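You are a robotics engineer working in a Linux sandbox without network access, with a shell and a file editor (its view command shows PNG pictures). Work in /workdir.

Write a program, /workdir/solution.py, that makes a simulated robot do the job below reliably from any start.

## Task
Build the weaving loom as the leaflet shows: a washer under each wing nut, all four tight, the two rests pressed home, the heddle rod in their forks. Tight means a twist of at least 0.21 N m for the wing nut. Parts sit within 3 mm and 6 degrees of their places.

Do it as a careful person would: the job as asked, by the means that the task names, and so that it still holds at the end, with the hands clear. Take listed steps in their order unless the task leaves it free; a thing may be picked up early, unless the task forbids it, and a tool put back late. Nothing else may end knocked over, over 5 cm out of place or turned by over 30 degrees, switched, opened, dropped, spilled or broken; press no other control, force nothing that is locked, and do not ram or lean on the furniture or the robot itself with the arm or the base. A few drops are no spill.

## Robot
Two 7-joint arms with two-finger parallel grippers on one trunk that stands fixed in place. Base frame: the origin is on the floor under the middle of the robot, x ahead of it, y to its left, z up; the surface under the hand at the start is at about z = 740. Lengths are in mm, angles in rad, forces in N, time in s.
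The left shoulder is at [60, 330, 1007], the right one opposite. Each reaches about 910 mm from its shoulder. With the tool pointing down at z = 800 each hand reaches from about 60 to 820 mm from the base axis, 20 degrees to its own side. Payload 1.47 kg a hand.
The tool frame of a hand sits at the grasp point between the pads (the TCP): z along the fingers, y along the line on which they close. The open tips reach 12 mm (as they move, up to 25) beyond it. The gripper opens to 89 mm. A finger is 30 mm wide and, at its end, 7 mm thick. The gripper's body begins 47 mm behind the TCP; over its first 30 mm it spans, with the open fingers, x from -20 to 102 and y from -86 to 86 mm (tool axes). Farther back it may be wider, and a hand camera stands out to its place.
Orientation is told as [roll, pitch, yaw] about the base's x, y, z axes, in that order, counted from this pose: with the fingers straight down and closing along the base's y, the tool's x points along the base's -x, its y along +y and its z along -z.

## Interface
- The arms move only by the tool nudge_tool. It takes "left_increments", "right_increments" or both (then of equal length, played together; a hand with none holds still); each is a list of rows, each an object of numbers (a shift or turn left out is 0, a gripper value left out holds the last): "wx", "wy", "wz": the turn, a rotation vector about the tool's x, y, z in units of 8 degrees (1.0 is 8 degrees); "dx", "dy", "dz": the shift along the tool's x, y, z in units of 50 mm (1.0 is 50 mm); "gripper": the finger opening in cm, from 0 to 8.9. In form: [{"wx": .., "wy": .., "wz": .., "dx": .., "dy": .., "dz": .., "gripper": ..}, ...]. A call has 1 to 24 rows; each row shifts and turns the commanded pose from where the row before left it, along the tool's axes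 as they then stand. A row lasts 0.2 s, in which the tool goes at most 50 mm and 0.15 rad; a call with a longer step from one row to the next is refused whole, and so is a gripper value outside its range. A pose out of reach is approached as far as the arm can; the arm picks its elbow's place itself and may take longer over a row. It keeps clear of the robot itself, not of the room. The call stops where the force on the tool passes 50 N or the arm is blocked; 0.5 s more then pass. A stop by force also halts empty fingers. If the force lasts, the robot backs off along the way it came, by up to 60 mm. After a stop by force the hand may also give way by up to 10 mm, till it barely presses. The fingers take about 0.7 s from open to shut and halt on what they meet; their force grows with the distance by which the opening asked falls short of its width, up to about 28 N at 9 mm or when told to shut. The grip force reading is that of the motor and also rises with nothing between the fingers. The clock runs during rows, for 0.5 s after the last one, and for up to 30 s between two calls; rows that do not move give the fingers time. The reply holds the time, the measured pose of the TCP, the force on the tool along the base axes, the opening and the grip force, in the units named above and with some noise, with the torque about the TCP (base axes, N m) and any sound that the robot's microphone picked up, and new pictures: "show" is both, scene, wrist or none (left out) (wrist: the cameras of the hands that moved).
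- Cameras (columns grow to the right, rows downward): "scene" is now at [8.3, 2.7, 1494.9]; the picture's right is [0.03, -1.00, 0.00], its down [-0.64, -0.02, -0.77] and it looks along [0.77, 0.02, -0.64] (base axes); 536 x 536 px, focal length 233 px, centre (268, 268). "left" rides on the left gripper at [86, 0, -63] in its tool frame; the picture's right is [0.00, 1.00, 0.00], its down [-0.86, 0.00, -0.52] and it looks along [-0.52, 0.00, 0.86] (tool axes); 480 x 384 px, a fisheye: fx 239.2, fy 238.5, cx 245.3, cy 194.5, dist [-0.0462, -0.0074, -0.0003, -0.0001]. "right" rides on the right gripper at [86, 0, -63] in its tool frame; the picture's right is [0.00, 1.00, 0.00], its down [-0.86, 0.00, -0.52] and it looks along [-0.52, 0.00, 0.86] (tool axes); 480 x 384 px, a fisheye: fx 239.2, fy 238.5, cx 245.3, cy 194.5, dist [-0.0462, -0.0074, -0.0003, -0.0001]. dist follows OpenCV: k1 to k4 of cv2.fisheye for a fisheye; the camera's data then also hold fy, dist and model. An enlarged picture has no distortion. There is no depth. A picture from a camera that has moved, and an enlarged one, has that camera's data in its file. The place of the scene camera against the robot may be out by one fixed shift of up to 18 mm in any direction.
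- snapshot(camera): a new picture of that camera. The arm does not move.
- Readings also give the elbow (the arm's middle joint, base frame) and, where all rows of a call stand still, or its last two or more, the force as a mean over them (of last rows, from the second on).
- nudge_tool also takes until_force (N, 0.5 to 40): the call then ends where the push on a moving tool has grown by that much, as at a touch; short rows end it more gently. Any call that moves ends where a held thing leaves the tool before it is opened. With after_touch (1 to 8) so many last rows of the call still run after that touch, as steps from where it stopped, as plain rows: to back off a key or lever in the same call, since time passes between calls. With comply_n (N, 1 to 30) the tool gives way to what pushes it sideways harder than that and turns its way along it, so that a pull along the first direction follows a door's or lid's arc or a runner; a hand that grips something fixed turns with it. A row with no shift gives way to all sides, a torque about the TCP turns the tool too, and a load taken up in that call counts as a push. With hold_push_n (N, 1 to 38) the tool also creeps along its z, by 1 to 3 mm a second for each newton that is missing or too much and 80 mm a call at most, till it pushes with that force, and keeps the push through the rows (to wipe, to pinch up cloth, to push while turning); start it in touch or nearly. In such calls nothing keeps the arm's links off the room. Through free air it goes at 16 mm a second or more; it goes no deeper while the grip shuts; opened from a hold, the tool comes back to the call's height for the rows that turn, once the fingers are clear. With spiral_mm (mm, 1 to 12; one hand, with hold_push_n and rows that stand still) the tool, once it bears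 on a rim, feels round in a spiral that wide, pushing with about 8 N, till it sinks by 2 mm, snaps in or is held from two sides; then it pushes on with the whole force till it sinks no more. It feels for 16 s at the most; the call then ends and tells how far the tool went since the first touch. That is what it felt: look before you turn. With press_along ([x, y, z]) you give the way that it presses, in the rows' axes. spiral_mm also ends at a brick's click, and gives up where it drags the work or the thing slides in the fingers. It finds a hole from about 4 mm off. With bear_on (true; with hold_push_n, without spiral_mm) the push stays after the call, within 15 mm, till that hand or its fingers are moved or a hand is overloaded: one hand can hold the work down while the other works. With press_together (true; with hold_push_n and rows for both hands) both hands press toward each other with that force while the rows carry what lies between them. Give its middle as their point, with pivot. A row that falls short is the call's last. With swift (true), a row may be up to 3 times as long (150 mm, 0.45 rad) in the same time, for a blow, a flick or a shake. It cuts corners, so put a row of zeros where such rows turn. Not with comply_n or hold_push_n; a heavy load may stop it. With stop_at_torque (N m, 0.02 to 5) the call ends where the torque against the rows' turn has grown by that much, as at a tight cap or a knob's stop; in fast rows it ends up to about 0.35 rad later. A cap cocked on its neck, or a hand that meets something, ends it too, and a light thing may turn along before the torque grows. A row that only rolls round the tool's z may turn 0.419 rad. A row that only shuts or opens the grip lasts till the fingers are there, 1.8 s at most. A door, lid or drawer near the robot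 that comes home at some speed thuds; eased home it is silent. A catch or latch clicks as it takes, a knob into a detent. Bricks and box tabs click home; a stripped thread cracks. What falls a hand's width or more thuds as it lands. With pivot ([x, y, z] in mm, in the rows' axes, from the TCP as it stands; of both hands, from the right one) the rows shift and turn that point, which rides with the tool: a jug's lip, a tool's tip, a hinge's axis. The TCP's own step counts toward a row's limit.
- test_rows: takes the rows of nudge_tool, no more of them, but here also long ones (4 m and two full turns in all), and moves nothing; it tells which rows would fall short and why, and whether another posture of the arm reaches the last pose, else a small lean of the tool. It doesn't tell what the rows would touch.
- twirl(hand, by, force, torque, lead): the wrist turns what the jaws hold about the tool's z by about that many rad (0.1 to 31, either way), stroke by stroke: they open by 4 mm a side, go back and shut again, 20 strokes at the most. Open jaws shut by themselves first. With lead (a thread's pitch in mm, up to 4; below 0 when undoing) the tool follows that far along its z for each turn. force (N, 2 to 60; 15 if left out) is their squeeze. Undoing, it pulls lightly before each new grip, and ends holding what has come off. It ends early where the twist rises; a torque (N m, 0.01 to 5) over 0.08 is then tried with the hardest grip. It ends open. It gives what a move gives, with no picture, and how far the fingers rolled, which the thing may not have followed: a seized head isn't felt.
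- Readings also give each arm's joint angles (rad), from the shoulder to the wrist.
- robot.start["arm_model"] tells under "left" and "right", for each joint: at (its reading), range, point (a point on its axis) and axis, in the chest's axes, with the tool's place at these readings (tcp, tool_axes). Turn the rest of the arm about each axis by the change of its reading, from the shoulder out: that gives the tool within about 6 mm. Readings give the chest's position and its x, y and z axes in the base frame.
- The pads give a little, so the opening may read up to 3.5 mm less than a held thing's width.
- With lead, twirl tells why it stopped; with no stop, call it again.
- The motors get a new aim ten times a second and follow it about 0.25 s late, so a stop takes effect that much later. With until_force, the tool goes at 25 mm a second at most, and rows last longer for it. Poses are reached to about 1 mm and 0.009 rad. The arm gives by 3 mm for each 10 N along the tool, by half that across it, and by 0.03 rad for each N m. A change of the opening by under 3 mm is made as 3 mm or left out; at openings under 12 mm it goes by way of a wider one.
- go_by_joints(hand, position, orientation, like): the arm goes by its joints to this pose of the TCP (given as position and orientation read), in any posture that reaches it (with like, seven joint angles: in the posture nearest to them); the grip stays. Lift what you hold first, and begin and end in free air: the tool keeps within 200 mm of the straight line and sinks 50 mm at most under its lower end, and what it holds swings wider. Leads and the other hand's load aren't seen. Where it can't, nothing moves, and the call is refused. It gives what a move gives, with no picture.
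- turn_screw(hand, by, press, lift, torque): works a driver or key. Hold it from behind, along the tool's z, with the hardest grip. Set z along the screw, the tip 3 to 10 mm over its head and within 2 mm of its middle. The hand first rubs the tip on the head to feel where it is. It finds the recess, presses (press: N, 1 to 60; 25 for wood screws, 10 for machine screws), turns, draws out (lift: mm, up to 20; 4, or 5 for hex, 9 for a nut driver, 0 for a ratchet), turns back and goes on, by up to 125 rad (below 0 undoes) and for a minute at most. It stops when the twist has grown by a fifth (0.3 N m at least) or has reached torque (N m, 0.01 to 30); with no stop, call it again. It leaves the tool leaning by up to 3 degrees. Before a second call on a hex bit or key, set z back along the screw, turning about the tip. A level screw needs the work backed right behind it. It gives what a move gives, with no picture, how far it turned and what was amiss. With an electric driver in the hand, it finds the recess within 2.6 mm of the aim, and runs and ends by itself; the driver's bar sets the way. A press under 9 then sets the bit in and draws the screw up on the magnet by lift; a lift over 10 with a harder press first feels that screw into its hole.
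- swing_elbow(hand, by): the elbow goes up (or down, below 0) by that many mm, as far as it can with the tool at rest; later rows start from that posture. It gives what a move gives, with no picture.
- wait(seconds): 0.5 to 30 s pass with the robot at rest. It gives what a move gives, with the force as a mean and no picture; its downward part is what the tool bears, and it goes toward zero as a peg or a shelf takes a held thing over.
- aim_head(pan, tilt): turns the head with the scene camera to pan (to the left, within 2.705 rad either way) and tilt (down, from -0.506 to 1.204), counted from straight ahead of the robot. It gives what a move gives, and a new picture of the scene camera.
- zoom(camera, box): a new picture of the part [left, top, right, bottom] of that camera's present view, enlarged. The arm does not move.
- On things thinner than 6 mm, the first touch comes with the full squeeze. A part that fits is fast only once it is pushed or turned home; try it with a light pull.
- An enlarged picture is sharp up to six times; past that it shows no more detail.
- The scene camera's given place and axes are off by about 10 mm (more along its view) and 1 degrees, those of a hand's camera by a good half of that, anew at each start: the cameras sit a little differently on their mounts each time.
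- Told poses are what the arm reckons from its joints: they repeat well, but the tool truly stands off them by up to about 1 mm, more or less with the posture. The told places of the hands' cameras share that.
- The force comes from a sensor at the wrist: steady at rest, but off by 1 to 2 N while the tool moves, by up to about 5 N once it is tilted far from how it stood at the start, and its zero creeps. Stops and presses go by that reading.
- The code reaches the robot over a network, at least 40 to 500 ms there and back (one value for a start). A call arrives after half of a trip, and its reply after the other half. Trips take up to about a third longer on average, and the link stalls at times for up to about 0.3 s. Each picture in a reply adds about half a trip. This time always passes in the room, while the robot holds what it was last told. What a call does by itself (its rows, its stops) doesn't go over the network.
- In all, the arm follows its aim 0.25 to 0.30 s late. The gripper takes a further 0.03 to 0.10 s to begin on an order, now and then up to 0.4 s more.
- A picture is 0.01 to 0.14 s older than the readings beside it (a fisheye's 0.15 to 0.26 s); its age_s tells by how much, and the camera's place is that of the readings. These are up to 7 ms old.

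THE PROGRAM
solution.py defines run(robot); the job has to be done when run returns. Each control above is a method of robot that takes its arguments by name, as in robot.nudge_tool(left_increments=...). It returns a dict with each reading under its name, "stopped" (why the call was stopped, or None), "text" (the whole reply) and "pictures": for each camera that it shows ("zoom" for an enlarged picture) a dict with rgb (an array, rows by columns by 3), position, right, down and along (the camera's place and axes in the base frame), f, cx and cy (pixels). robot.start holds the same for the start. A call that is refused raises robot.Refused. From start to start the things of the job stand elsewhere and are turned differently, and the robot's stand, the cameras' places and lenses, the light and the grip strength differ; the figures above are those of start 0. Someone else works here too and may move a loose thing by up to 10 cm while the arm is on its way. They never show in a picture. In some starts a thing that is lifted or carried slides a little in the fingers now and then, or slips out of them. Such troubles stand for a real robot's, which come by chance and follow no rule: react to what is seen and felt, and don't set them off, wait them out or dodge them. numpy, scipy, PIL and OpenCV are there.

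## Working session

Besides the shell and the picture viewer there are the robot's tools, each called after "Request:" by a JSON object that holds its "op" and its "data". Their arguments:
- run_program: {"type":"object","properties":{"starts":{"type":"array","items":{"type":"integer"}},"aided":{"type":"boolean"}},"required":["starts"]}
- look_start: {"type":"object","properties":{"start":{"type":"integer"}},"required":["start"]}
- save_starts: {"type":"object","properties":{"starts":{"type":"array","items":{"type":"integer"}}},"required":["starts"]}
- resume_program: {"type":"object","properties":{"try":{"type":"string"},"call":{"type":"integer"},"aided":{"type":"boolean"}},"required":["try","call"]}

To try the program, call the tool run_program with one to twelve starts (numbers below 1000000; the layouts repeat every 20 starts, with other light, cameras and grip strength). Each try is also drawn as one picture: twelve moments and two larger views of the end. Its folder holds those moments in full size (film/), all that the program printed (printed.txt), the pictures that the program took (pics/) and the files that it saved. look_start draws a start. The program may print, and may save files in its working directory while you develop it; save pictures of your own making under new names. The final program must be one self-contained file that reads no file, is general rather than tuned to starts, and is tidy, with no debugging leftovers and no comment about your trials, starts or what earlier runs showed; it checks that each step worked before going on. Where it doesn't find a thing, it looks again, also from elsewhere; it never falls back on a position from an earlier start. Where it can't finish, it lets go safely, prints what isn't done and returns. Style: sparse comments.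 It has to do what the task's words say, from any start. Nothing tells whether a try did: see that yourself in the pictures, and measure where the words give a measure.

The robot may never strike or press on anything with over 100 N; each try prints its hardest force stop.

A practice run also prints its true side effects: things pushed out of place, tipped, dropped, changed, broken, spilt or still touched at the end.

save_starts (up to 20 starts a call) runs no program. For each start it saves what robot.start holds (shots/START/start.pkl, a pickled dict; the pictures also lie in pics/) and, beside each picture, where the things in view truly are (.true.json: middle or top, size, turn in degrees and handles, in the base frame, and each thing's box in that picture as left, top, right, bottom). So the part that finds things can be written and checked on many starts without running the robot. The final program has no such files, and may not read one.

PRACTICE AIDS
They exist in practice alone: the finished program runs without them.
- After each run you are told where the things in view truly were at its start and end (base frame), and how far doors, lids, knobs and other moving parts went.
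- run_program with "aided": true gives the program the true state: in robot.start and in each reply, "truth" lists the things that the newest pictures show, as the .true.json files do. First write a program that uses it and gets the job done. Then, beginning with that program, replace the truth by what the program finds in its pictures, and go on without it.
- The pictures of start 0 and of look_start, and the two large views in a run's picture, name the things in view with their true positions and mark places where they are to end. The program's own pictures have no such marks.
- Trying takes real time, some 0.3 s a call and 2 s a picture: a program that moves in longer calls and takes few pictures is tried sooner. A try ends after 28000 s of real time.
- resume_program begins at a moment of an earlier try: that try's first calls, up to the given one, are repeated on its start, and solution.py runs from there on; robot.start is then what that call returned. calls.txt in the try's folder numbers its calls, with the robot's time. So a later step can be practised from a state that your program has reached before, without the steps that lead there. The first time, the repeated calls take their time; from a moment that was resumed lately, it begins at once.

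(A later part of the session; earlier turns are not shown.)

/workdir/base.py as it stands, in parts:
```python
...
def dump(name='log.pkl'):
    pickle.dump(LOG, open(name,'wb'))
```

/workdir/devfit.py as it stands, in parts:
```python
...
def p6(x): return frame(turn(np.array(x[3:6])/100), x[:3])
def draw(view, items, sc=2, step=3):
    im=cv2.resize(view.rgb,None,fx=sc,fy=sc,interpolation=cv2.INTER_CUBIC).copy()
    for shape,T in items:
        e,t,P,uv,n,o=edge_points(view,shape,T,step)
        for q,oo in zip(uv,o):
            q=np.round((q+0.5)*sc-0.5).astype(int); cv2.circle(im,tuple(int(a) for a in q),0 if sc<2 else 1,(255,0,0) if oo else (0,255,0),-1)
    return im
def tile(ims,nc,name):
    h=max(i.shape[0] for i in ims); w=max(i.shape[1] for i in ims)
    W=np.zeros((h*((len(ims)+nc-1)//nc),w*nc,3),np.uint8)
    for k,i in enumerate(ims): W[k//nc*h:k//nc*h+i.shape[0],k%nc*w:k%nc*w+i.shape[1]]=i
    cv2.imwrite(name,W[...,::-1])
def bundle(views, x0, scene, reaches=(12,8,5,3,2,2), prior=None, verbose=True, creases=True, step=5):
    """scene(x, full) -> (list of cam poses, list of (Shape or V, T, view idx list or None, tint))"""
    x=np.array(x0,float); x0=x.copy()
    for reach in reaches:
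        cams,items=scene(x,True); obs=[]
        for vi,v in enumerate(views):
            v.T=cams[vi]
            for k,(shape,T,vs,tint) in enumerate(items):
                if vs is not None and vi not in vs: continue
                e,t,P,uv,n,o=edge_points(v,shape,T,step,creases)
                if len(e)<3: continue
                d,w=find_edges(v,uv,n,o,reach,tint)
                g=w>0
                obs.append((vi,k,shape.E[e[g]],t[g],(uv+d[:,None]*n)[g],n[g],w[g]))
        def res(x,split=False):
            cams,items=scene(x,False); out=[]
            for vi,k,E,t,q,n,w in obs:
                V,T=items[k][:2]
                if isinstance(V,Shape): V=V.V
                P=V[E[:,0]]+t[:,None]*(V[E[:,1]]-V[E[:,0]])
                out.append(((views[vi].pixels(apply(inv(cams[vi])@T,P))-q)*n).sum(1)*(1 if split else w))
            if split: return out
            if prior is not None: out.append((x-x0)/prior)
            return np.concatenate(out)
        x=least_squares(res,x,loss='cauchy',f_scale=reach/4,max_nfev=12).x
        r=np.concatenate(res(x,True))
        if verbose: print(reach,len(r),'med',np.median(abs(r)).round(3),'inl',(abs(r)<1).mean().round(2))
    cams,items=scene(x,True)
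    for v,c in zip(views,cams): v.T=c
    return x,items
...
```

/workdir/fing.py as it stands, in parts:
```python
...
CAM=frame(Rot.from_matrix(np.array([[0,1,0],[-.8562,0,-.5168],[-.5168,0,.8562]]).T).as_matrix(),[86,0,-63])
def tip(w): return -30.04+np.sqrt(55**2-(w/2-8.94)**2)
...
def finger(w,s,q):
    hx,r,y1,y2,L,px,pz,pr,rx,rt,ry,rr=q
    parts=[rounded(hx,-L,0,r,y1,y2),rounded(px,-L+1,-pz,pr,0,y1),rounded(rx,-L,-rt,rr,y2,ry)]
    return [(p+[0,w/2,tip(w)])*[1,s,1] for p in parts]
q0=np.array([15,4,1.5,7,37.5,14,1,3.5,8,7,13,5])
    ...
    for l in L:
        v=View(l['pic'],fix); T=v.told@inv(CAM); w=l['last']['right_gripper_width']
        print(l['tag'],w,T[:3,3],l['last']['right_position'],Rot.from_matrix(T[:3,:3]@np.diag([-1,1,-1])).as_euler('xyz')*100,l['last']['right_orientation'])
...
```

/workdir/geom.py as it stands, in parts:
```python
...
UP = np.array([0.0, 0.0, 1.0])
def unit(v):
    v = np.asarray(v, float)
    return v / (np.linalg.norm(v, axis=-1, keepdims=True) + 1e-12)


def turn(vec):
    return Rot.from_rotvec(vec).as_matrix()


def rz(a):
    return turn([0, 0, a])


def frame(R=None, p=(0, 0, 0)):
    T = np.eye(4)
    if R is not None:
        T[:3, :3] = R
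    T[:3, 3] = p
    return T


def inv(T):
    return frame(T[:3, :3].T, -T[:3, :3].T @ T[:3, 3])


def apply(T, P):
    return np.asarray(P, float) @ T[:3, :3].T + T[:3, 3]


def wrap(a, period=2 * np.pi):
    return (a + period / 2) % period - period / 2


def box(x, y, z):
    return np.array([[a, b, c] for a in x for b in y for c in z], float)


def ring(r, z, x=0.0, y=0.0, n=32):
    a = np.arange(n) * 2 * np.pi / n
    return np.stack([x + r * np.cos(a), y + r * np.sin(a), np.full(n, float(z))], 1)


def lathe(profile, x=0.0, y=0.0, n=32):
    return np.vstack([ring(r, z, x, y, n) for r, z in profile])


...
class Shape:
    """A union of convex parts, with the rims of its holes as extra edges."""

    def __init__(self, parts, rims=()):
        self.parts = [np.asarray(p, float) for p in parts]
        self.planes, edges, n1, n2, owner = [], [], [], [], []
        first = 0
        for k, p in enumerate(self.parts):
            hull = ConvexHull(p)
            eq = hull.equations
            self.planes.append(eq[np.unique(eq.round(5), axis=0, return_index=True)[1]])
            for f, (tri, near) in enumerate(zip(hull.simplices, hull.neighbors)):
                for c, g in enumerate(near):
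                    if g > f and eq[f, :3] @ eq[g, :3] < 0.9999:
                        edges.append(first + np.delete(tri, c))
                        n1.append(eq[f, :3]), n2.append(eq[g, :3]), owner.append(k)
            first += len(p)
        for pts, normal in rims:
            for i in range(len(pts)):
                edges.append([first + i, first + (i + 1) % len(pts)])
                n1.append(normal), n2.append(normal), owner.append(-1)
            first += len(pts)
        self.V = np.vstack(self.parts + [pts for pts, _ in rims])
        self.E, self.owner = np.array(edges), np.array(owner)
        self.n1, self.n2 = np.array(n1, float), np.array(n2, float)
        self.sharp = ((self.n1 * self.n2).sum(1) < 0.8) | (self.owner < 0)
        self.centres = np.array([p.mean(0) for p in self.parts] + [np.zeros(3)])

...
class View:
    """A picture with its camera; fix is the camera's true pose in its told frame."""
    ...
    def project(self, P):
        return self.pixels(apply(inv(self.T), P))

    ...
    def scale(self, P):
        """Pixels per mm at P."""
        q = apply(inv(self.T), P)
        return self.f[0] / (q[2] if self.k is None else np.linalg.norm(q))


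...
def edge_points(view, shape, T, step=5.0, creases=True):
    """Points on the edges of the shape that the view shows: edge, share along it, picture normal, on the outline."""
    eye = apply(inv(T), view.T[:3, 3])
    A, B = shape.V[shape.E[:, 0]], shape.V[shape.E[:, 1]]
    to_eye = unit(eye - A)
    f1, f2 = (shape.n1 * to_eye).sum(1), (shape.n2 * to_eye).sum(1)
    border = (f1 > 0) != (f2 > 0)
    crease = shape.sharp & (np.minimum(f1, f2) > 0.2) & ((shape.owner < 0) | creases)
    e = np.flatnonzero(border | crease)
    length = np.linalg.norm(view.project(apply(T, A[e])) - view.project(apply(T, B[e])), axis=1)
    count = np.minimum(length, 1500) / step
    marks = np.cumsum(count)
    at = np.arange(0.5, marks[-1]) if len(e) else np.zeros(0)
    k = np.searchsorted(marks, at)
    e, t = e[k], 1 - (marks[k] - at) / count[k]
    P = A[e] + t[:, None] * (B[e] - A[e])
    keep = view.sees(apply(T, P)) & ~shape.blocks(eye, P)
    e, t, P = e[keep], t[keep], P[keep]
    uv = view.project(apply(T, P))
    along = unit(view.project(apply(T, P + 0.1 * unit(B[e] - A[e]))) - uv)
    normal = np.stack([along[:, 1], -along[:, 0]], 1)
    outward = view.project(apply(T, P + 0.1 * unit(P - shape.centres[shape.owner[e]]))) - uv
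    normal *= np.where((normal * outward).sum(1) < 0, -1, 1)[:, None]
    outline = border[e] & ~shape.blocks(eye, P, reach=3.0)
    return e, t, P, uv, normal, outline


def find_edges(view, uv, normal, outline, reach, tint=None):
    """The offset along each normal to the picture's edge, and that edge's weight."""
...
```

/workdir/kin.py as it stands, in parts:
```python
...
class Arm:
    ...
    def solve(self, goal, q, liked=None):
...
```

View /workdir/tmp/a.png

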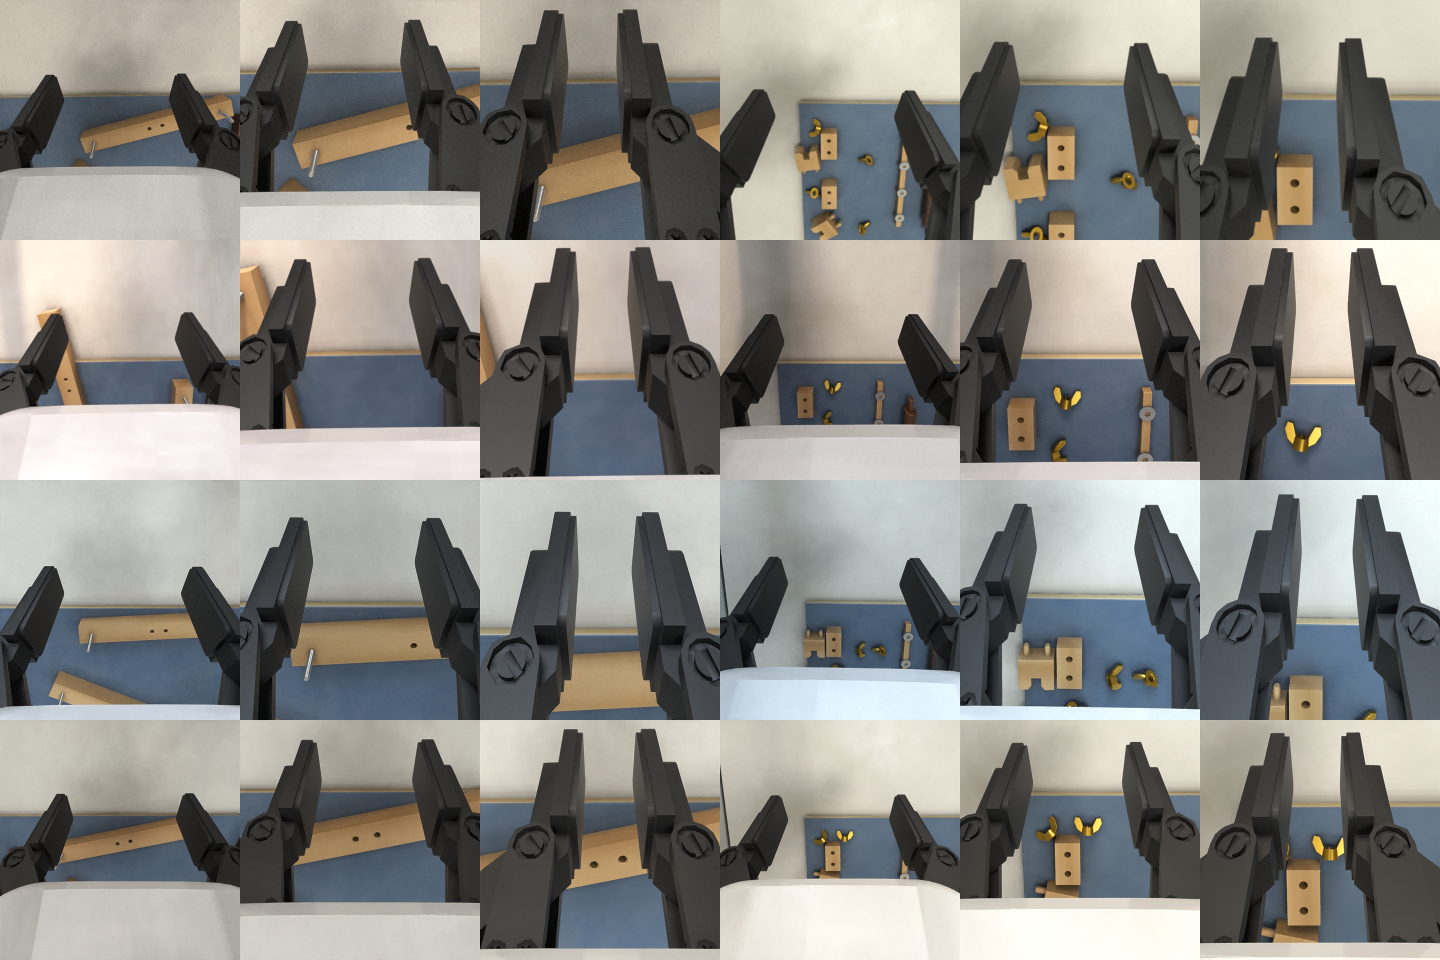

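```bash
cd /workdir; cat > cal4.py <<'E'
from devfit import *
from fing import finger,q0,tip,CAM
from base import rmat
np.set_printoptions(precision=2,suppress=True,linewidth=170)
BL=Shape([box((b-26,b+26),(-399,-371),(0,14)) for b in(-105,5)]+[box((-145,85),(-249.75,-240.25),(0,8))]+[lathe([(9,8),(9,9.6)],a,-245) for a in(-120,-60,0,60)],[(ring(3.6,14,b+s*12,-385),UP) for b in(-105,5) for s in(-1,1)])
BD=Shape([box((-180,180),(-440,440),(-9,0))])
C=pickle.load(open('tmp/cal2.pkl','rb')); out={}
for st in (2,5,10,13,16,18):
    L=pickle.load(open(f'runs/008_start{st}/log.pkl','rb')); B=L[0]['B']
    M=[l for l in L if l['tag'][0] in('spin','shift')]
    views=[View(l['pic']) for l in M]
    f=C[st][1]; f=np.r_[f[:3,3],Rot.from_matrix(f[:3,:3]).as_rotvec()*100]
    for mode in ('pic','read'):
        told=[v.told.copy() for v in views]
        if mode=='read':
            for t,l in zip(told,M): t[:3,3]=l['last']['right_position']+t[:3,:3]@CAM[:3,:3].T@CAM[:3,3]
        def sc(x,full):
            T=frame(rz(x[9]/100)@turn([x[10]/100,x[11]/100,0]),x[6:9])
            return [t@p6(x[:6]) for t in told],[(BL,T,None,None),(BD,T,None,None)]
        x0=np.r_[f,B,0,0,0]
        print(st,mode,end=' ')
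        x,_=bundle(views,x0,sc,reaches=(8,5,3,3),prior=np.r_[[10]*6,10,10,0.01,1,0.001,0.001],verbose=False,step=8)
        x,_=bundle(views,x,sc,reaches=(3,),prior=np.r_[[10]*6,10,10,0.01,1,0.001,0.001],verbose=True,step=8)
        print('      ',x[:6],x[6:9]-B,x[9:])
        out[st,mode]=x[:6]
pickle.dump(out,open('tmp/cal4.pkl','wb'))
E
time python3 cal4.py
```

```text
2 pic 3 3356 med 0.435 inl 0.82
       [ 3.37 -6.22 11.26 -0.73  0.24 -0.87] [ 0.56  0.43 -0.  ] [-0.06  0.   -0.  ]
2 read 3 3353 med 0.464 inl 0.81
       [ 3.62 -6.18 11.07 -0.65  0.14 -0.82] [1.16 0.03 0.  ] [-0.14  0.11 -0.  ]
5 pic 3 3725 med 0.359 inl 0.86
       [-1.44  4.11  5.96  0.52  0.64  0.07] [ 0.4  -0.33  0.  ] [-0.07  0.   -0.  ]
5 read 3 3722 med 0.372 inl 0.85
       [-1.56  4.31  5.31  0.5   0.73 -0.17] [-0.16  0.19 -0.  ] [ 0.19  0.   -0.  ]
10 pic 3 3572 med 0.308 inl 0.85
       [-1.64  1.1   4.11 -0.22 -1.07 -0.77] [-0.5  0.1  0. ] [ 0.12 -0.   -0.  ]
10 read 3 3567 med 0.323 inl 0.85
       [-1.92  1.07  3.91 -0.23 -0.94 -0.76] [-0.42 -0.25  0.  ] [ 0.15  0.08 -0.  ]
13 pic 3 2175 med 0.883 inl 0.54
       [ 2.93 -1.34 -1.15  1.44 -0.74  0.95] [-0.82 -0.01 -0.  ] [-0.03  0.   -0.  ]
13 read 3 2123 med 0.928 inl 0.52
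       [ 3.08 -1.58 -1.54  1.18 -0.89  0.77] [-1.4  0.5  0. ] [ 0.05  0.   -0.  ]
16 pic 3 3465 med 0.433 inl 0.85
       [-4.27 -7.29 -5.21  0.16  0.86  0.28] [-0.08 -0.12 -0.  ] [-0.03  0.   -0.  ]
16 read 3 3488 med 0.396 inl 0.86
       [-4.08 -7.64 -5.07  0.13  0.77  0.15] [-0.34  0.47 -0.  ] [ 0.03  0.31 -0.  ]
18 pic 3 3790 med 0.371 inl 0.86
       [-0.95  2.45 -6.25 -1.44 -0.7   0.5 ] [-0.84  0.32  0.  ] [ 0.13  0.   -0.  ]
18 read 3 3796 med 0.393 inl 0.87
       [-0.91  2.31 -6.21 -1.44 -0.65  0.43] [-0.86  0.61 -0.  ] [ 0.22  0.18 -0.  ]
real	0m13.449s
user	0m24.057s
sys	0m0.132s
```

```bash
cd /workdir; cat > cal5.py <<'E'
from devfit import *
from fing import finger,q0,tip,CAM
np.set_printoptions(precision=2,suppress=True,linewidth=170)
C=pickle.load(open('tmp/cal4.pkl','rb'))
S=(2,5,10,16,18); views=[]; meta=[]
for k,st in enumerate(S):
    for l in pickle.load(open(f'runs/008_start{st}/log.pkl','rb')):
        if l['tag'][:2]==('fing','right'):
            v=View(l['pic']); views.append(v); meta.append((k,l['last']['right_gripper_width']))
def cut(v,w):
    # hide what lies near the knuckles
    v.hidden_by=[(Shape([box((-30,30),(s*(w/2+2),s*(w/2+60)),(-80,tip(w)-33)) for s in(1,-1)]),np.eye(4))]
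for v,(k,w) in zip(views,meta): cut(v,w)
dark=lambda c:-np.log(c.mean(-1)+8)
F0=np.concatenate([C[st,'pic'] for st in S]); nq=12
def sc(x,full):
    q=x[:nq]; F=x[nq:nq+30].reshape(-1,6); dw=x[nq+30:].reshape(-1,2)
    items=[]
    for i,(k,w) in enumerate(meta):
        parts=finger(w+dw[i,0],1,q)+finger(w+dw[i,1],-1,q)
        items.append((Shape(parts) if full else np.vstack(parts),np.eye(4),[i],dark))
    return [CAM@p6(F[k]) for k,w in meta],items
q=q0.copy(); q[9]=9; q[10]=14; q[4]=39
x0=np.r_[q,F0,np.zeros(2*len(meta))]
x,items=bundle(views,x0,sc,reaches=(8,5,3,2,2),prior=np.r_[[2]*nq,([0.05]*3+[0.02]*3)*5,[0.1]*(2*len(meta))],creases=False,step=6)
print(x[:nq]); print(x[nq:nq+30].reshape(-1,6)-F0.reshape(-1,6)); print(x[nq+30:].reshape(-1,2).T, [m[1] for m in meta])
pickle.dump(x,open('tmp/cal5.pkl','wb'))
tile([draw(views[i],[items[i][:2]],2,2) for i in (4,8)],2,'tmp/a.png')
E
time python3 cal5.py
```

```text
8 2381 med 0.237 inl 0.79
5 2333 med 0.142 inl 0.94
3 2307 med 0.113 inl 0.97
2 2290 med 0.104 inl 0.97
2 2293 med 0.107 inl 0.97
[15.23  3.77  2.03  6.92 38.36 15.23  1.27  4.82  7.2   8.32 13.82  5.  ]
[[ 0.08  1.06  0.    0.   -0.   -0.  ]
 [ 0.16  1.11 -0.01 -0.   -0.   -0.11]
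 [ 0.02  0.87  0.01  0.    0.    0.07]
 [ 0.01  0.92  0.    0.   -0.   -0.13]
 [ 0.13  0.64  0.51  0.    0.    0.  ]]
[[ 0.12 -0.05 -0.01 -0.04 -0.01 -0.01  0.03 -0.09 -0.03  0.02 -0.02  0.02  0.19 -0.01  0.02]
 [ 0.02 -0.07 -0.02 -0.2  -0.03 -0.02  0.01 -0.05  0.02  0.36  0.44  0.56  0.04 -0.01  0.05]] [88.8, 50.0, 20.0, 88.9, 49.9, 20.0, 88.8, 50.0, 20.0, 89.0, 49.9, 19.8, 88.8, 50.0, 20.0]
real	0m21.506s
user	0m24.879s
sys	0m0.171s
```

View /workdir/tmp/a.png

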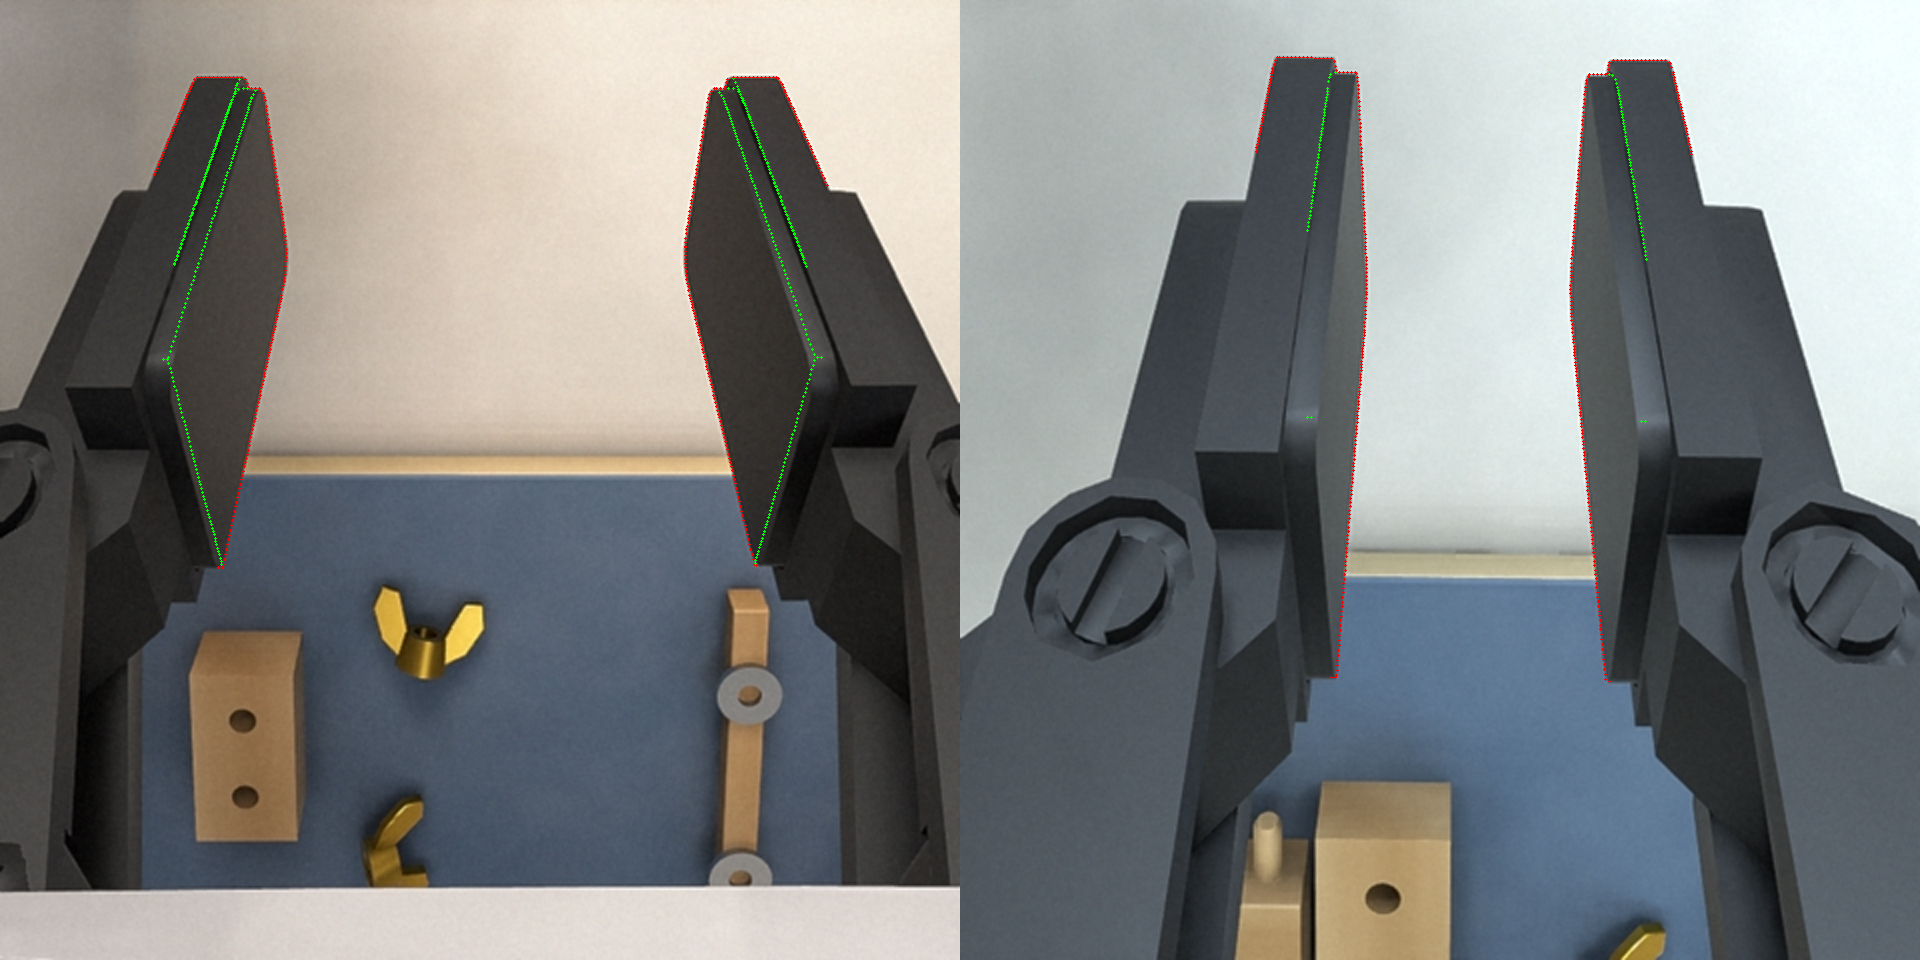

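```bash
cd /workdir; python3 - <<'E'
s=open('devfit.py').read()
s=s.replace("""        x=least_squares(res,x,loss='cauchy',f_scale=reach/4,max_nfev=12).x
""","""        n_pr=0 if prior is None else len(x)
        for it in range(4):
            r=res(x); J=np.stack([(res(x+1e-3*e)-r)/1e-3 for e in np.eye(len(x))],1) if it==0 else J
            W=1/(1+(r/(reach/4))**2)
            if n_pr: W[-n_pr:]=1
            H=J.T@(W[:,None]*J)
            x=x-np.linalg.solve(H+1e-6*np.eye(len(x)),J.T@(W*r))
        bundle.sd=np.sqrt(np.diag(np.linalg.inv(H+1e-6*np.eye(len(x)))))*0.3
""").replace("g=w>0\n","g=w>0\n                if keep is not None: g&=keep(vi,k,P,o)\n").replace("step=5):","step=5, keep=None):")
open('devfit.py','w').write(s)
E
cat > cal5.py <<'E'
from devfit import *
from fing import finger,q0,tip,CAM
np.set_printoptions(precision=2,suppress=True,linewidth=170)
C=pickle.load(open('tmp/cal4.pkl','rb'))
S=(2,5,10,16,18); views=[]; meta=[]
for k,st in enumerate(S):
    for l in pickle.load(open(f'runs/008_start{st}/log.pkl','rb')):
        if l['tag'][:2]==('fing','right'):
            v=View(l['pic']); views.append(v); meta.append((k,l['last']['right_gripper_width']))
dark=lambda c:-np.log(c.mean(-1)+8)
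F0=np.concatenate([C[st,'pic'] for st in S]); nq=15
def sc(x,full):
    q=x[:12]; F=x[nq:nq+30].reshape(-1,6); dw=x[nq+30:].reshape(-1,2)
    items=[]
    for i,(k,w) in enumerate(meta):
        parts=[p+[0,0,x[12]+x[13]*(w>70)+x[14]*(w<30)] for p in finger(w+dw[i,0],1,q)+finger(w+dw[i,1],-1,q)]
        items.append((Shape(parts) if full else np.vstack(parts),np.eye(4),[i],dark))
    return [CAM@p6(F[k]) for k,w in meta],items
keep=lambda vi,k,P,o:o&(P[:,2]>tip(meta[vi][1])-32)
q=pickle.load(open('tmp/cal5.pkl','rb'))[:12]
x0=np.r_[q,0,0,0,F0,np.zeros(2*len(meta))]
x,items=bundle(views,x0,sc,reaches=(8,5,3,2,2),prior=np.r_[[2]*nq,([0.2]*3+[0.05]*3)*5,[0.1]*(2*len(meta))],creases=False,step=5,keep=keep)
print(x[:nq]); print(x[nq:nq+30].reshape(-1,6)-F0.reshape(-1,6)); print(x[nq+30:].reshape(-1,2).T)
x1=x.copy(); x1[nq+30:]=0
x2,items=bundle(views,x1,sc,reaches=(3,2,2),prior=np.r_[[0.001]*nq,([20]*3+[5]*3)*5,[0.1]*(2*len(meta))],creases=False,step=3,keep=keep)
print(x2[nq:nq+30].reshape(-1,6)-F0.reshape(-1,6)); print(bundle.sd[nq:nq+6])
pickle.dump(x,open('tmp/cal5b.pkl','wb'))
E
time python3 cal5.py
```

```text
8 2579 med 0.125 inl 0.98
5 2577 med 0.11 inl 1.0
3 2590 med 0.107 inl 1.0
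2 2579 med 0.11 inl 1.0
2 2592 med 0.112 inl 1.0
[15.92  3.84  2.05  6.94 38.36 14.47  1.37  2.26  7.83  7.93 13.96  5.84  0.45 -0.07  0.05]
[[ 0.1   0.22 -0.09 -0.   -0.03 -0.01]
 [ 0.21  0.26 -0.14 -0.02 -0.04 -0.06]
 [ 0.02  0.05 -0.03 -0.   -0.    0.03]
 [ 0.2   0.13  0.19 -0.   -0.01 -0.03]
 [ 0.14 -0.17  0.35  0.02  0.    0.01]]
[[ 0.06 -0.04 -0.01 -0.03  0.01 -0.01  0.02 -0.06 -0.01  0.    0.07  0.18  0.07  0.01  0.03]
 [ 0.01 -0.05  0.02 -0.08  0.02  0.01 -0.03 -0.04  0.02 -0.03  0.08  0.2   0.04  0.02  0.06]]
3 4313 med 0.093 inl 1.0
2 4307 med 0.086 inl 1.0
2 4310 med 0.086 inl 1.0
[[ 0.28  0.71 -0.36  0.53 -0.19  0.02]
 [ 0.43  0.27 -0.14 -0.02 -0.26 -0.1 ]
 [ 0.1   0.1  -0.05  0.04 -0.05  0.1 ]
 [ 0.41  0.48 -0.    0.33 -0.21 -0.07]
 [ 0.26 -0.25  0.46 -0.05 -0.09  0.06]]
[0.03 0.07 0.04 0.07 0.02 0.01]
real	0m7.219s
user	0m7.998s
sys	0m0.161s
```

```bash
cd /workdir
cat >> geom.py <<'E'


def warm(c):
    return np.log((c[..., 0] + 8) / (c[..., 2] + 8))


def dark(c):
    return -np.log(c.mean(-1) + 8)


def nudged(T, x):
    """T shifted by x[:3] (mm) and turned about its own origin by x[3:6] (0.01 rad), both in the outer axes."""
    return frame(turn(np.asarray(x[3:6]) / 100) @ T[:3, :3], T[:3, 3] + x[:3])


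def fit(place, spread, reach, step=4.0, rounds=6):
    """Fits x, which starts at 0 with that spread, so that the shapes of place(x) meet the pictures' edges.

    place(x) lists (view, shape, pose). Returns x and the share of the edges that were met.
    """
    spread = np.maximum(np.asarray(spread, float), 1e-4)
    x = np.zeros(len(spread))
    met = 0.0
    for done in np.minimum(np.arange(rounds) / max(rounds - 2, 1), 1):
        found, total = [], 0.0
        for k, (view, shape, T) in enumerate(place(x)):
            P, uv, normal, outline = edge_points(view, shape, T, step)
            if len(P) < 4:
                continue
            wide = np.clip(reach * view.scale(apply(T, P.mean(0))), 2, 70) ** (1 - done) * 2 ** done
            offset, weight = find_edges(view, uv, normal, outline, wide, shape.tint)
            share = np.where(outline, 1.0, 0.5)
            found.append((k, P, uv + offset[:, None] * normal, normal, weight * share, np.full(len(P), wide / 4)))
            total += share.sum()
        if not found:
            return x, 0.0
        weight, width = (np.concatenate([f[i] for f in found]) for i in (4, 5))

        def misses(x):
            items = place(x)
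            return np.concatenate([((items[k][0].project(apply(items[k][2], P)) - at) * normal).sum(1)
                                   for k, P, at, normal, _, _ in found])

        r, x0 = misses(x), x.copy()
        J = np.stack([(misses(x + 1e-2 * e) - r) / 1e-2 for e in np.eye(len(x))], 1)
        for _ in range(6):
            now = r + J @ (x - x0)
            w = weight / (1 + (now / width) ** 2) / (3 * width) ** 2
            x = x - np.linalg.solve(J.T @ (w[:, None] * J) + np.diag(spread ** -2), J.T @ (w * now) + x / spread ** 2)
        met = (np.minimum(3 * weight, 1) * np.where(weight > 0, 1, 0) * (np.abs(r + J @ (x - x0)) < 1.3)).sum() / len(weight)
    return x, met


def refine(views, shape, T, spread, reach, **how):
    x, met = fit(lambda x: [(v, shape, nudged(T, x)) for v in views], spread, reach, **how)
    return nudged(T, x), met
E
python3 - <<'E'
s=open('/workdir/geom.py').read()
s=s.replace("def __init__(self, parts, rims=()):\n","def __init__(self, parts, rims=(), tint=None, only=None):\n        self.tint, self.only = tint, only\n")
s=s.replace("""    return e, t, P, uv, normal, outline
""","""    keep = np.ones(len(P), bool) if shape.only is None else shape.only(P, outline)
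    return e[keep], t[keep], P[keep], uv[keep], normal[keep], outline[keep]
""")
s=s.replace("P, uv, normal, outline = edge_points(view, shape, T, step)","P, uv, normal, outline = edge_points(view, shape, T, step)[2:]")
open('/workdir/geom.py','w').write(s)
E
cat > parts.py <<'E'
from geom import *

TABLE_Z, BOARD_Z = 740.0, 749.0
CAMERA = frame(Rot.from_matrix([[0, -0.8562, -0.5168], [1, 0, 0], [0, -0.5168, 0.8562]]).as_matrix(), [86, 0, -63])


def tip_depth(opening):
    """How far the finger tips reach beyond the TCP."""
    return np.sqrt(55 ** 2 - (opening / 2 - 8.94) ** 2) - 29.6


def finger_parts(opening):
    def plate(half, end, radius, y0, y1):
        arc = np.linspace(0, np.pi / 2, 5)
        edge = [(s * (half - radius + radius * np.cos(t)), radius * (np.sin(t) - 1) - end) for s in (-1, 1) for t in arc]
        return np.array([[x, y, z] for x, z in edge + [(-half, -38.4), (half, -38.4)] for y in (y0, y1)])

    one = [plate(15.92, 0, 3.84, 2.05, 6.94), plate(14.47, 1.37, 2.26, 0, 2.05), plate(7.83, 7.93, 5.84, 6.94, 13.96)]
    return [(p + [0, opening / 2, tip_depth(opening)]) * [1, s, 1] for p in one for s in (1, -1)]


def finger_shape(opening):
    return Shape(finger_parts(opening), tint=dark, only=lambda P, outline: outline & (P[:, 2] > tip_depth(opening) - 32))


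def hand_boxes(opening):
    """Boxes (x, y and z ranges, tool axes) that hold the hand."""
    half, tip = opening / 2, tip_depth(opening)
    boxes = [((-21, 38), (-48, 48), (-75, -47)), ((-38, 38), (-48, 48), (-150, -75)),
             ((-20, 20), (-46 - 0.45 * opening, 46 + 0.45 * opening), (-80, -42)),
             ((70, 104), (-17, 17), (-88, -47)), ((20, 86), (-8, 8), (-110, -62))]
    for s in (1, -1):
        for x, y, z in ((16, (half, half + 7), (tip - 39, tip)), (8, (half + 7, half + 14), (tip - 39, tip - 8)),
                        (16, (half, half + 24), (-50, tip - 38))):
            boxes.append(((-x, x), tuple(sorted(s * np.array(y))), z))
    return np.array(boxes, float)


BOARD = Shape([box((-180, 180), (-440, 440), (-9, 0))])
STRIP_Y = -245.0
FIXTURES = Shape([box((x - 26, x + 26), (-399, -371), (0, 14)) for x in (-105, 5)]
                 + [box((-145, 85), (STRIP_Y - 4.75, STRIP_Y + 4.75), (0, 8))],
                 [(ring(3.6, 14, x + s, -385), UP) for x in (-105, 5) for s in (-12, 12)], warm)
E
cat > hand.py <<'E'
from parts import *

DOWN = np.diag([-1.0, 1.0, -1.0])
LIKED = np.array([0.3, 0.4, 0.0, 1.3, 0.0, 0.9, 0.0])


class Trouble(Exception):
    pass


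def pointing(yaw, pitch=0.0, roll=0.0):
    """Tool axes: at yaw 0 the camera is on the far side; pitch leans the hand back from its camera, roll sideways."""
    return rz(yaw + np.pi) @ DOWN @ turn([0, pitch, 0]) @ turn([roll, 0, 0])


def angle_of(R):
    return np.linalg.norm(Rot.from_matrix(R).as_rotvec())


def lifted(T, height):
    return frame(T[:3, :3], T[:3, 3] + height * UP)


class Arm:
    def __init__(self, model, chest):
        self.at, self.range = np.array(model['at']), np.array(model['range'])
        self.point, self.axis = np.array(model['point']) + chest, unit(model['axis'])
        self.tool = frame(Rot.from_matrix(np.transpose(model['tool_axes'])).as_matrix(), np.add(model['tcp'], chest))
        self.shoulder = self.point[0]
        self.wrist = apply(inv(self.tool), self.point[5])
        self.span = 648.9

    def forward(self, q):
        T, points, axes = np.eye(4), [], []
        for R, p, a in zip(turn(self.axis * (q - self.at)[:, None]), self.point, self.axis):
            points.append(T[:3, :3] @ p + T[:3, 3]), axes.append(T[:3, :3] @ a)
            T = T @ frame(R, p - R @ p)
        return T @ self.tool, np.array(points), np.array(axes)

    def slack(self, T):
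        """How much farther the arm could stretch at this pose."""
        z = T[:3, 2]
        d = T[:3, 3] + z * self.wrist[2] - self.shoulder
        return self.span - np.hypot(d @ z, np.linalg.norm(d - (d @ z) * z) - np.hypot(*self.wrist[:2]))

    def solve(self, goal, q, liked=None, rounds=60):
        q = np.array(q, float)
        for i in range(rounds):
            T, points, axes = self.forward(q)
            e = np.r_[(goal[:3, 3] - T[:3, 3]) / 300, Rot.from_matrix(goal[:3, :3] @ T[:3, :3].T).as_rotvec()]
            settling = liked is not None and i < rounds // 2
            if not settling and np.linalg.norm(e) < 1e-3:
                return q
            J = np.vstack([np.cross(axes, T[:3, 3] - points).T / 300, axes.T])
            back = J.T @ np.linalg.inv(J @ J.T + 5e-4 * np.eye(6))
            d = back @ e
            if settling:
                d += 0.3 * (np.eye(7) - back @ J) @ (liked - q)
            q = np.clip(q + d / max(1, np.abs(d).max() / 0.4), self.range[:, 0] + 0.05, self.range[:, 1] - 0.05)
        return None

    def posture(self, goal):
        """Joint angles for the pose with the elbow up, or None."""
        return self.solve(goal, LIKED, LIKED) if self.slack(goal) > 3 else None


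class Hand:
    def __init__(self, robot, state, name):
        self.robot, self.state, self.name = robot, state, name
        self.side = 1 if name == 'left' else -1
        self.arm = Arm(robot.start['arm_model'][name], robot.start['chest position'])
        self.lens = View(robot.start['pictures'][name])
        self.fix = np.eye(4)
        self.aim = self.pose
        self.rested = True

    def reading(self, what):
        return np.array(self.state[f'{self.name}_{what}'], float)

    @property
    def pose(self):
        return frame(Rot.from_euler('xyz', self.reading('orientation')).as_matrix() @ DOWN, self.reading('position'))

    @property
    def opening(self):
        return float(self.reading('gripper_width'))

    def call(self, control, **args):
        reply = getattr(self.robot, control)(**args)
        self.state.update(reply)
        off = inv(self.aim) @ self.pose
        if np.linalg.norm(off[:3, 3]) > 1.6 or angle_of(off[:3, :3]) > 0.016:
            self.aim = self.pose
        self.rested = control == 'wait'
        return reply

    def play(self, rows, **how):
        for i in range(0, len(rows), 24):
            reply = self.call('nudge_tool', **{f'{self.name}_increments': rows[i:i + 24]}, **how)
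            if reply['stopped']:
                self.aim = self.pose
                break
        return reply

    def way(self, start, goal, step, spin=None):
        """Poses along a straight line; the turn about the tool's z goes the way that the wrist has room for."""
        lean = np.cross(start[:3, 2], goal[:3, 2])
        lean = unit(lean) * np.arctan2(np.linalg.norm(lean), start[:3, 2] @ goal[:3, 2])
        rest = (turn(lean) @ start[:3, :3]).T @ goal[:3, :3]
        roll = np.arctan2(rest[1, 0], rest[0, 0])
        if spin is not None:
            roll = spin + wrap(roll - spin)
        shift = goal[:3, 3] - start[:3, 3]
        n = int(np.ceil(max(np.linalg.norm(shift) / step, np.hypot(np.linalg.norm(lean), roll) / 0.14, 1e-3)))
        return [frame(turn(lean * s) @ start[:3, :3] @ rz(roll * s), start[:3, 3] + shift * s)
                for s in np.arange(1, n + 1) / n]

    def follow(self, poses, **how):
        for i in range(0, len(poses), 24):
            rows = []
            for T in poses[i:i + 24]:
                d = inv(self.aim) @ T
                values = np.r_[d[:3, 3] / 50, Rot.from_matrix(d[:3, :3]).as_rotvec() / np.radians(8)]
                rows.append(dict(zip(('dx', 'dy', 'dz', 'wx', 'wy', 'wz'), map(float, values))))
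                self.aim = T
            reply = self.play(rows, **how)
            if reply['stopped']:
                break
        return reply

    def move(self, *goals, step=35.0, spin=None, **how):
        poses = [self.aim]
        for goal in goals:
            poses += self.way(poses[-1], goal, step, spin)
        return self.follow(poses[1:], **how)

    def jump(self, goal):
        q = self.arm.posture(goal)
        if q is None:
            raise Trouble(f'the {self.name} hand cannot reach {goal[:3, 3].round()}')
        self.call('go_by_joints', hand=self.name, position=goal[:3, 3].tolist(), like=q.tolist(),
                  orientation=Rot.from_matrix(goal[:3, :3] @ DOWN).as_euler('xyz').tolist())
        self.aim = self.pose

    def grip(self, opening):
        self.play([{'gripper': float(np.clip(opening, 0, 89)) / 10}])
        return self.opening

    def rest(self):
        if not self.rested:
            self.call('wait', seconds=0.5)
        return self.reading('mean force')

    def view(self, picture):
        view = View(picture, self.fix)
        view.tool = view.told @ inv(CAMERA)
        view.hidden_by = [(Shape([box(*b) for b in hand_boxes(self.opening)[[0, 2, 5, 6, 7, 8, 9, 10]]]), view.tool)]
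        return view

    def zoom(self, left, top, right, bottom):
        self.rest()
        reply = self.robot.zoom(camera=self.name, box=[int(left), int(top), int(right), int(bottom)])
        return self.view(reply['pictures']['zoom'])

    def snapshot(self):
        self.rest()
        return self.view(self.robot.snapshot(camera=self.name)['pictures'][self.name])

    def look(self, points, margin=8.0):
        """An enlarged picture that holds these points with a margin in mm."""
        self.rest()
        self.lens.T = self.pose @ CAMERA @ self.fix
        points = np.reshape(points, (-1, 3))
        uv = self.lens.project(points)
        half = np.clip(np.ptp(uv, axis=0).max() / 2 + margin * self.lens.scale(points.mean(0)), 36, 150)
        centre = np.clip((uv.min(0) + uv.max(0)) / 2, half, self.lens.size - half)
        return self.zoom(*(centre - half), *(centre + half))

    def calibrate(self):
        """Finds how the camera sits on its mount from the outlines of the fingers."""
        self.move(frame(pointing(np.pi, -0.6), [370, 230 * self.side, 900]))
        self.finger_views = []
        for opening, area in ((20, (160, 200, 330, 370)), (50, (150, 194, 340, 384)), (89, (120, 134, 370, 384))):
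            self.grip(opening)
            view = self.zoom(*area)
            view.hidden_by = []
            self.finger_views.append((view, finger_shape(self.opening)))
        best = max((self.fit_mount([], fix=frame(p=[x, y, 0]), reach=9)
                    for x, y in ((0, 0), (6, 0), (-6, 0), (0, 7), (0, -7))), key=lambda found: found[-1])
        self.fix, _, met = self.fit_mount([], best[0], reach=1)
        return met

    def fit_mount(self, board_views, fix, board=np.eye(4), reach=1.0):
        def place(x):
            to_told = inv(nudged(fix, x))
            items = [(v, shape, v.T @ to_told @ inv(CAMERA)) for v, shape in self.finger_views]
            moved = nudged(board, np.r_[x[6:8], 0, 0, 0, x[8]])
            return items + [(v, shape, v.T @ to_told @ inv(v.told) @ moved) for v in board_views for shape in (BOARD, FIXTURES)]

        x, met = fit(place, [8, 8, 8, 1, 1, 1, 5, 5, 1], reach, rounds=7)
        return nudged(fix, x), nudged(board, np.r_[x[6:8], 0, 0, 0, x[8]]), met
E
cat > dev.py <<'E'
import pickle, os, time, traceback
np.set_printoptions(precision=2, suppress=True, linewidth=200)
_LOG = open('dev.log', 'w')
KEPT = []
def say(*a):
    print(*a, file=_LOG, flush=True)
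def keep(tag, view, **more):
    KEPT.append(dict(tag=tag, rgb=view.rgb, T=view.T, told=view.told, f=view.f, c=view.c, k=view.k, tool=getattr(view,'tool',None), **more))
def dump():
    pickle.dump(KEPT, open('log.pkl', 'wb'))
def six(T):
    return np.r_[T[:3,3], Rot.from_matrix(T[:3,:3]).as_rotvec()*100]
def true_board(robot):
    t = [t for t in robot.start['truth'] if t['name']=='heddle rod'][0]['centre']
    return frame(p=[t[0]+10, t[1]+187, 749.])
def eye_pose(target, yaw, pitch, dist, up=0.15):
    R = pointing(yaw, pitch); Rc = R @ CAMERA[:3,:3]
    return frame(R, np.array(target,float) - dist*unit(Rc@[0,-up,1]) - R@CAMERA[:3,3])
E
cat > build.sh <<'E'
#!/bin/bash
# usage: build.sh files...  -> solution.py
cat "$@" | grep -v '^from \(geom\|parts\|hand\|see\|job\|plan\) import' > solution.py
E
chmod +x build.sh
cat >> devfit.py <<'E'
def unkeep(d):
    v=View.__new__(View); v.rgb=d['rgb']; v.T=d['T']; v.told=d['told']; v.f=d['f']; v.c=d['c']; v.k=d['k']; v.tool=d['tool']
    v.size=np.array(v.rgb.shape[1::-1]); v.smooth=cv2.GaussianBlur(v.rgb.astype(np.float32),(0,0),0.8); v.hidden_by=[]
    if 'opening' in d:
        from parts import hand_boxes
        v.hidden_by=[(Shape([box(*b) for b in hand_boxes(d['opening'])[[0,2,5,6,7,8,9,10]]]),v.tool)]
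    return v
np.set_printoptions(precision=2,suppress=True,linewidth=170)
E
cat > prog.py <<'E'
def run(robot):
    st = dict(robot.start); L, R = Hand(robot, st, 'left'), Hand(robot, st, 'right')
    for h in (L, R):
        t=time.process_time(); met = h.calibrate(); say(h.name, met, six(h.fix), time.process_time()-t)
    def tour(h, tag, P, size, poses, dist=135):
        for i,(yaw,pitch) in enumerate(poses):
            T = eye_pose(P, yaw, pitch, dist)
            T[2,3] = max(T[2,3], 822)
            if h.arm.posture(T) is None: say('skip',tag,yaw,pitch); continue
            if i==0 or np.linalg.norm(h.pose[:3,3]-T[:3,3])>250: h.jump(lifted(T,60))
            h.move(T, spin=None)
            keep(tag, h.look(P, size), opening=h.opening)
    poses=[(-1.8,0.2),(-0.9,-0.3),(0,0.3),(0.9,-0.2),(1.8,0.2)]
    L.jump(frame(pointing(0),[400,480,1000]))
    tour(R,'nutA',[691,-229,754],22,poses)
    tour(R,'nutB',[741,-239,755],22,poses)
    tour(R,'nutC',[627,-329,748],22,poses)
    tour(R,'rest',[765,-305,757],36,poses,150)
    tour(R,'washer',[569,-125,758],14,poses)
    tour(R,'rod',[590,-67,760],32,poses)
    R.jump(frame(pointing(0),[400,-480,1000]))
    c,s=np.cos(np.radians(11)),np.sin(np.radians(11))
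    tour(L,'stud',[660-120*c,229-120*s,780],32,poses,150)
    tour(L,'mid',[660,229,769],32,poses)
    tour(L,'beam',[570,385,765],32,poses)
    tour(L,'railall',[660,229,769],150,[(1.7,-0.3),(-1.5,-0.3)],280)
    tour(L,'beamall',[659,385,765],120,[(1.7,-0.3),(-1.5,-0.3)],250)
    dump()
E
./build.sh geom.py parts.py hand.py dev.py prog.py
```

```text
(no output)
```

Request:
{"op": "run_program", "data": {"starts": [0]}}

```text
start 0: the program ran to its end; ended at 208 s after 160 calls; force stops 0; side effects: none; picture: runs/009_start0/film.png
truly, at the start (base frame, mm): loom rail middle [660.0, 229.0, 773.0], turned 11.0 degrees; warp beam middle [659.0, 385.0, 761.0], turned 0.0 degrees; warp beam middle [706.0, 442.0, 761.0], turned -179.0 degrees; steel washer middle [569.0, -125.0, 758.0], turned -90.0 degrees; steel washer middle [629.0, -125.0, 758.0], turned -90.0 degrees; steel washer middle [689.0, -125.0, 758.0], turned -90.0 degrees; heddle rod middle [679.0, -67.0, 760.0], turned -90.0 degrees; heddle rest middle [765.0, -305.0, 757.0], turned 50.0 degrees; heddle rest middle [793.0, -139.0, 757.0], turned -25.0 degrees; wing nut middle [741.0, -239.0, 755.0], turned -52.0 degrees; wing nut middle [627.0, -329.0, 748.0], turned -5.0 degrees; wing nut middle [691.0, -229.0, 754.0], turned 126.0 degrees; wing nut middle [738.0, -177.0, 754.0], turned -174.0 degrees; loom rail middle [594.0, 55.0, 773.0], turned 33.0 degrees; work board middle [689.0, 120.0, 751.0], turned -90.0 degrees
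truly, at the end (base frame, mm): loom rail middle [660.0, 229.0, 773.0], turned 11.0 degrees; warp beam middle [659.0, 385.0, 761.0], turned 0.0 degrees; warp beam middle [706.0, 442.0, 761.0], turned -179.0 degrees; steel washer middle [569.0, -125.0, 758.0], turned -90.0 degrees; steel washer middle [629.0, -125.0, 758.0], turned -90.0 degrees; heddle rod middle [679.0, -67.0, 760.0], turned -90.0 degrees; heddle rest middle [765.0, -305.0, 757.0], turned 50.0 degrees; heddle rest middle [793.0, -139.0, 757.0], turned -25.0 degrees; wing nut middle [741.0, -239.0, 755.0], turned -52.0 degrees; wing nut middle [627.0, -329.0, 748.0], turned -5.0 degrees; wing nut middle [691.0, -229.0, 754.0], turned 126.0 degrees; wing nut middle [738.0, -177.0, 754.0], turned -174.0 degrees; loom rail middle [594.0, 55.0, 773.0], turned 33.0 degrees; pompom kit box middle [344.0, -659.0, 758.0], turned 3.0 degrees; work board middle [689.0, 120.0, 751.0], turned -90.0 degrees; yarn skein middle [349.0, -749.0, 759.0], turned 4.0 degrees
```

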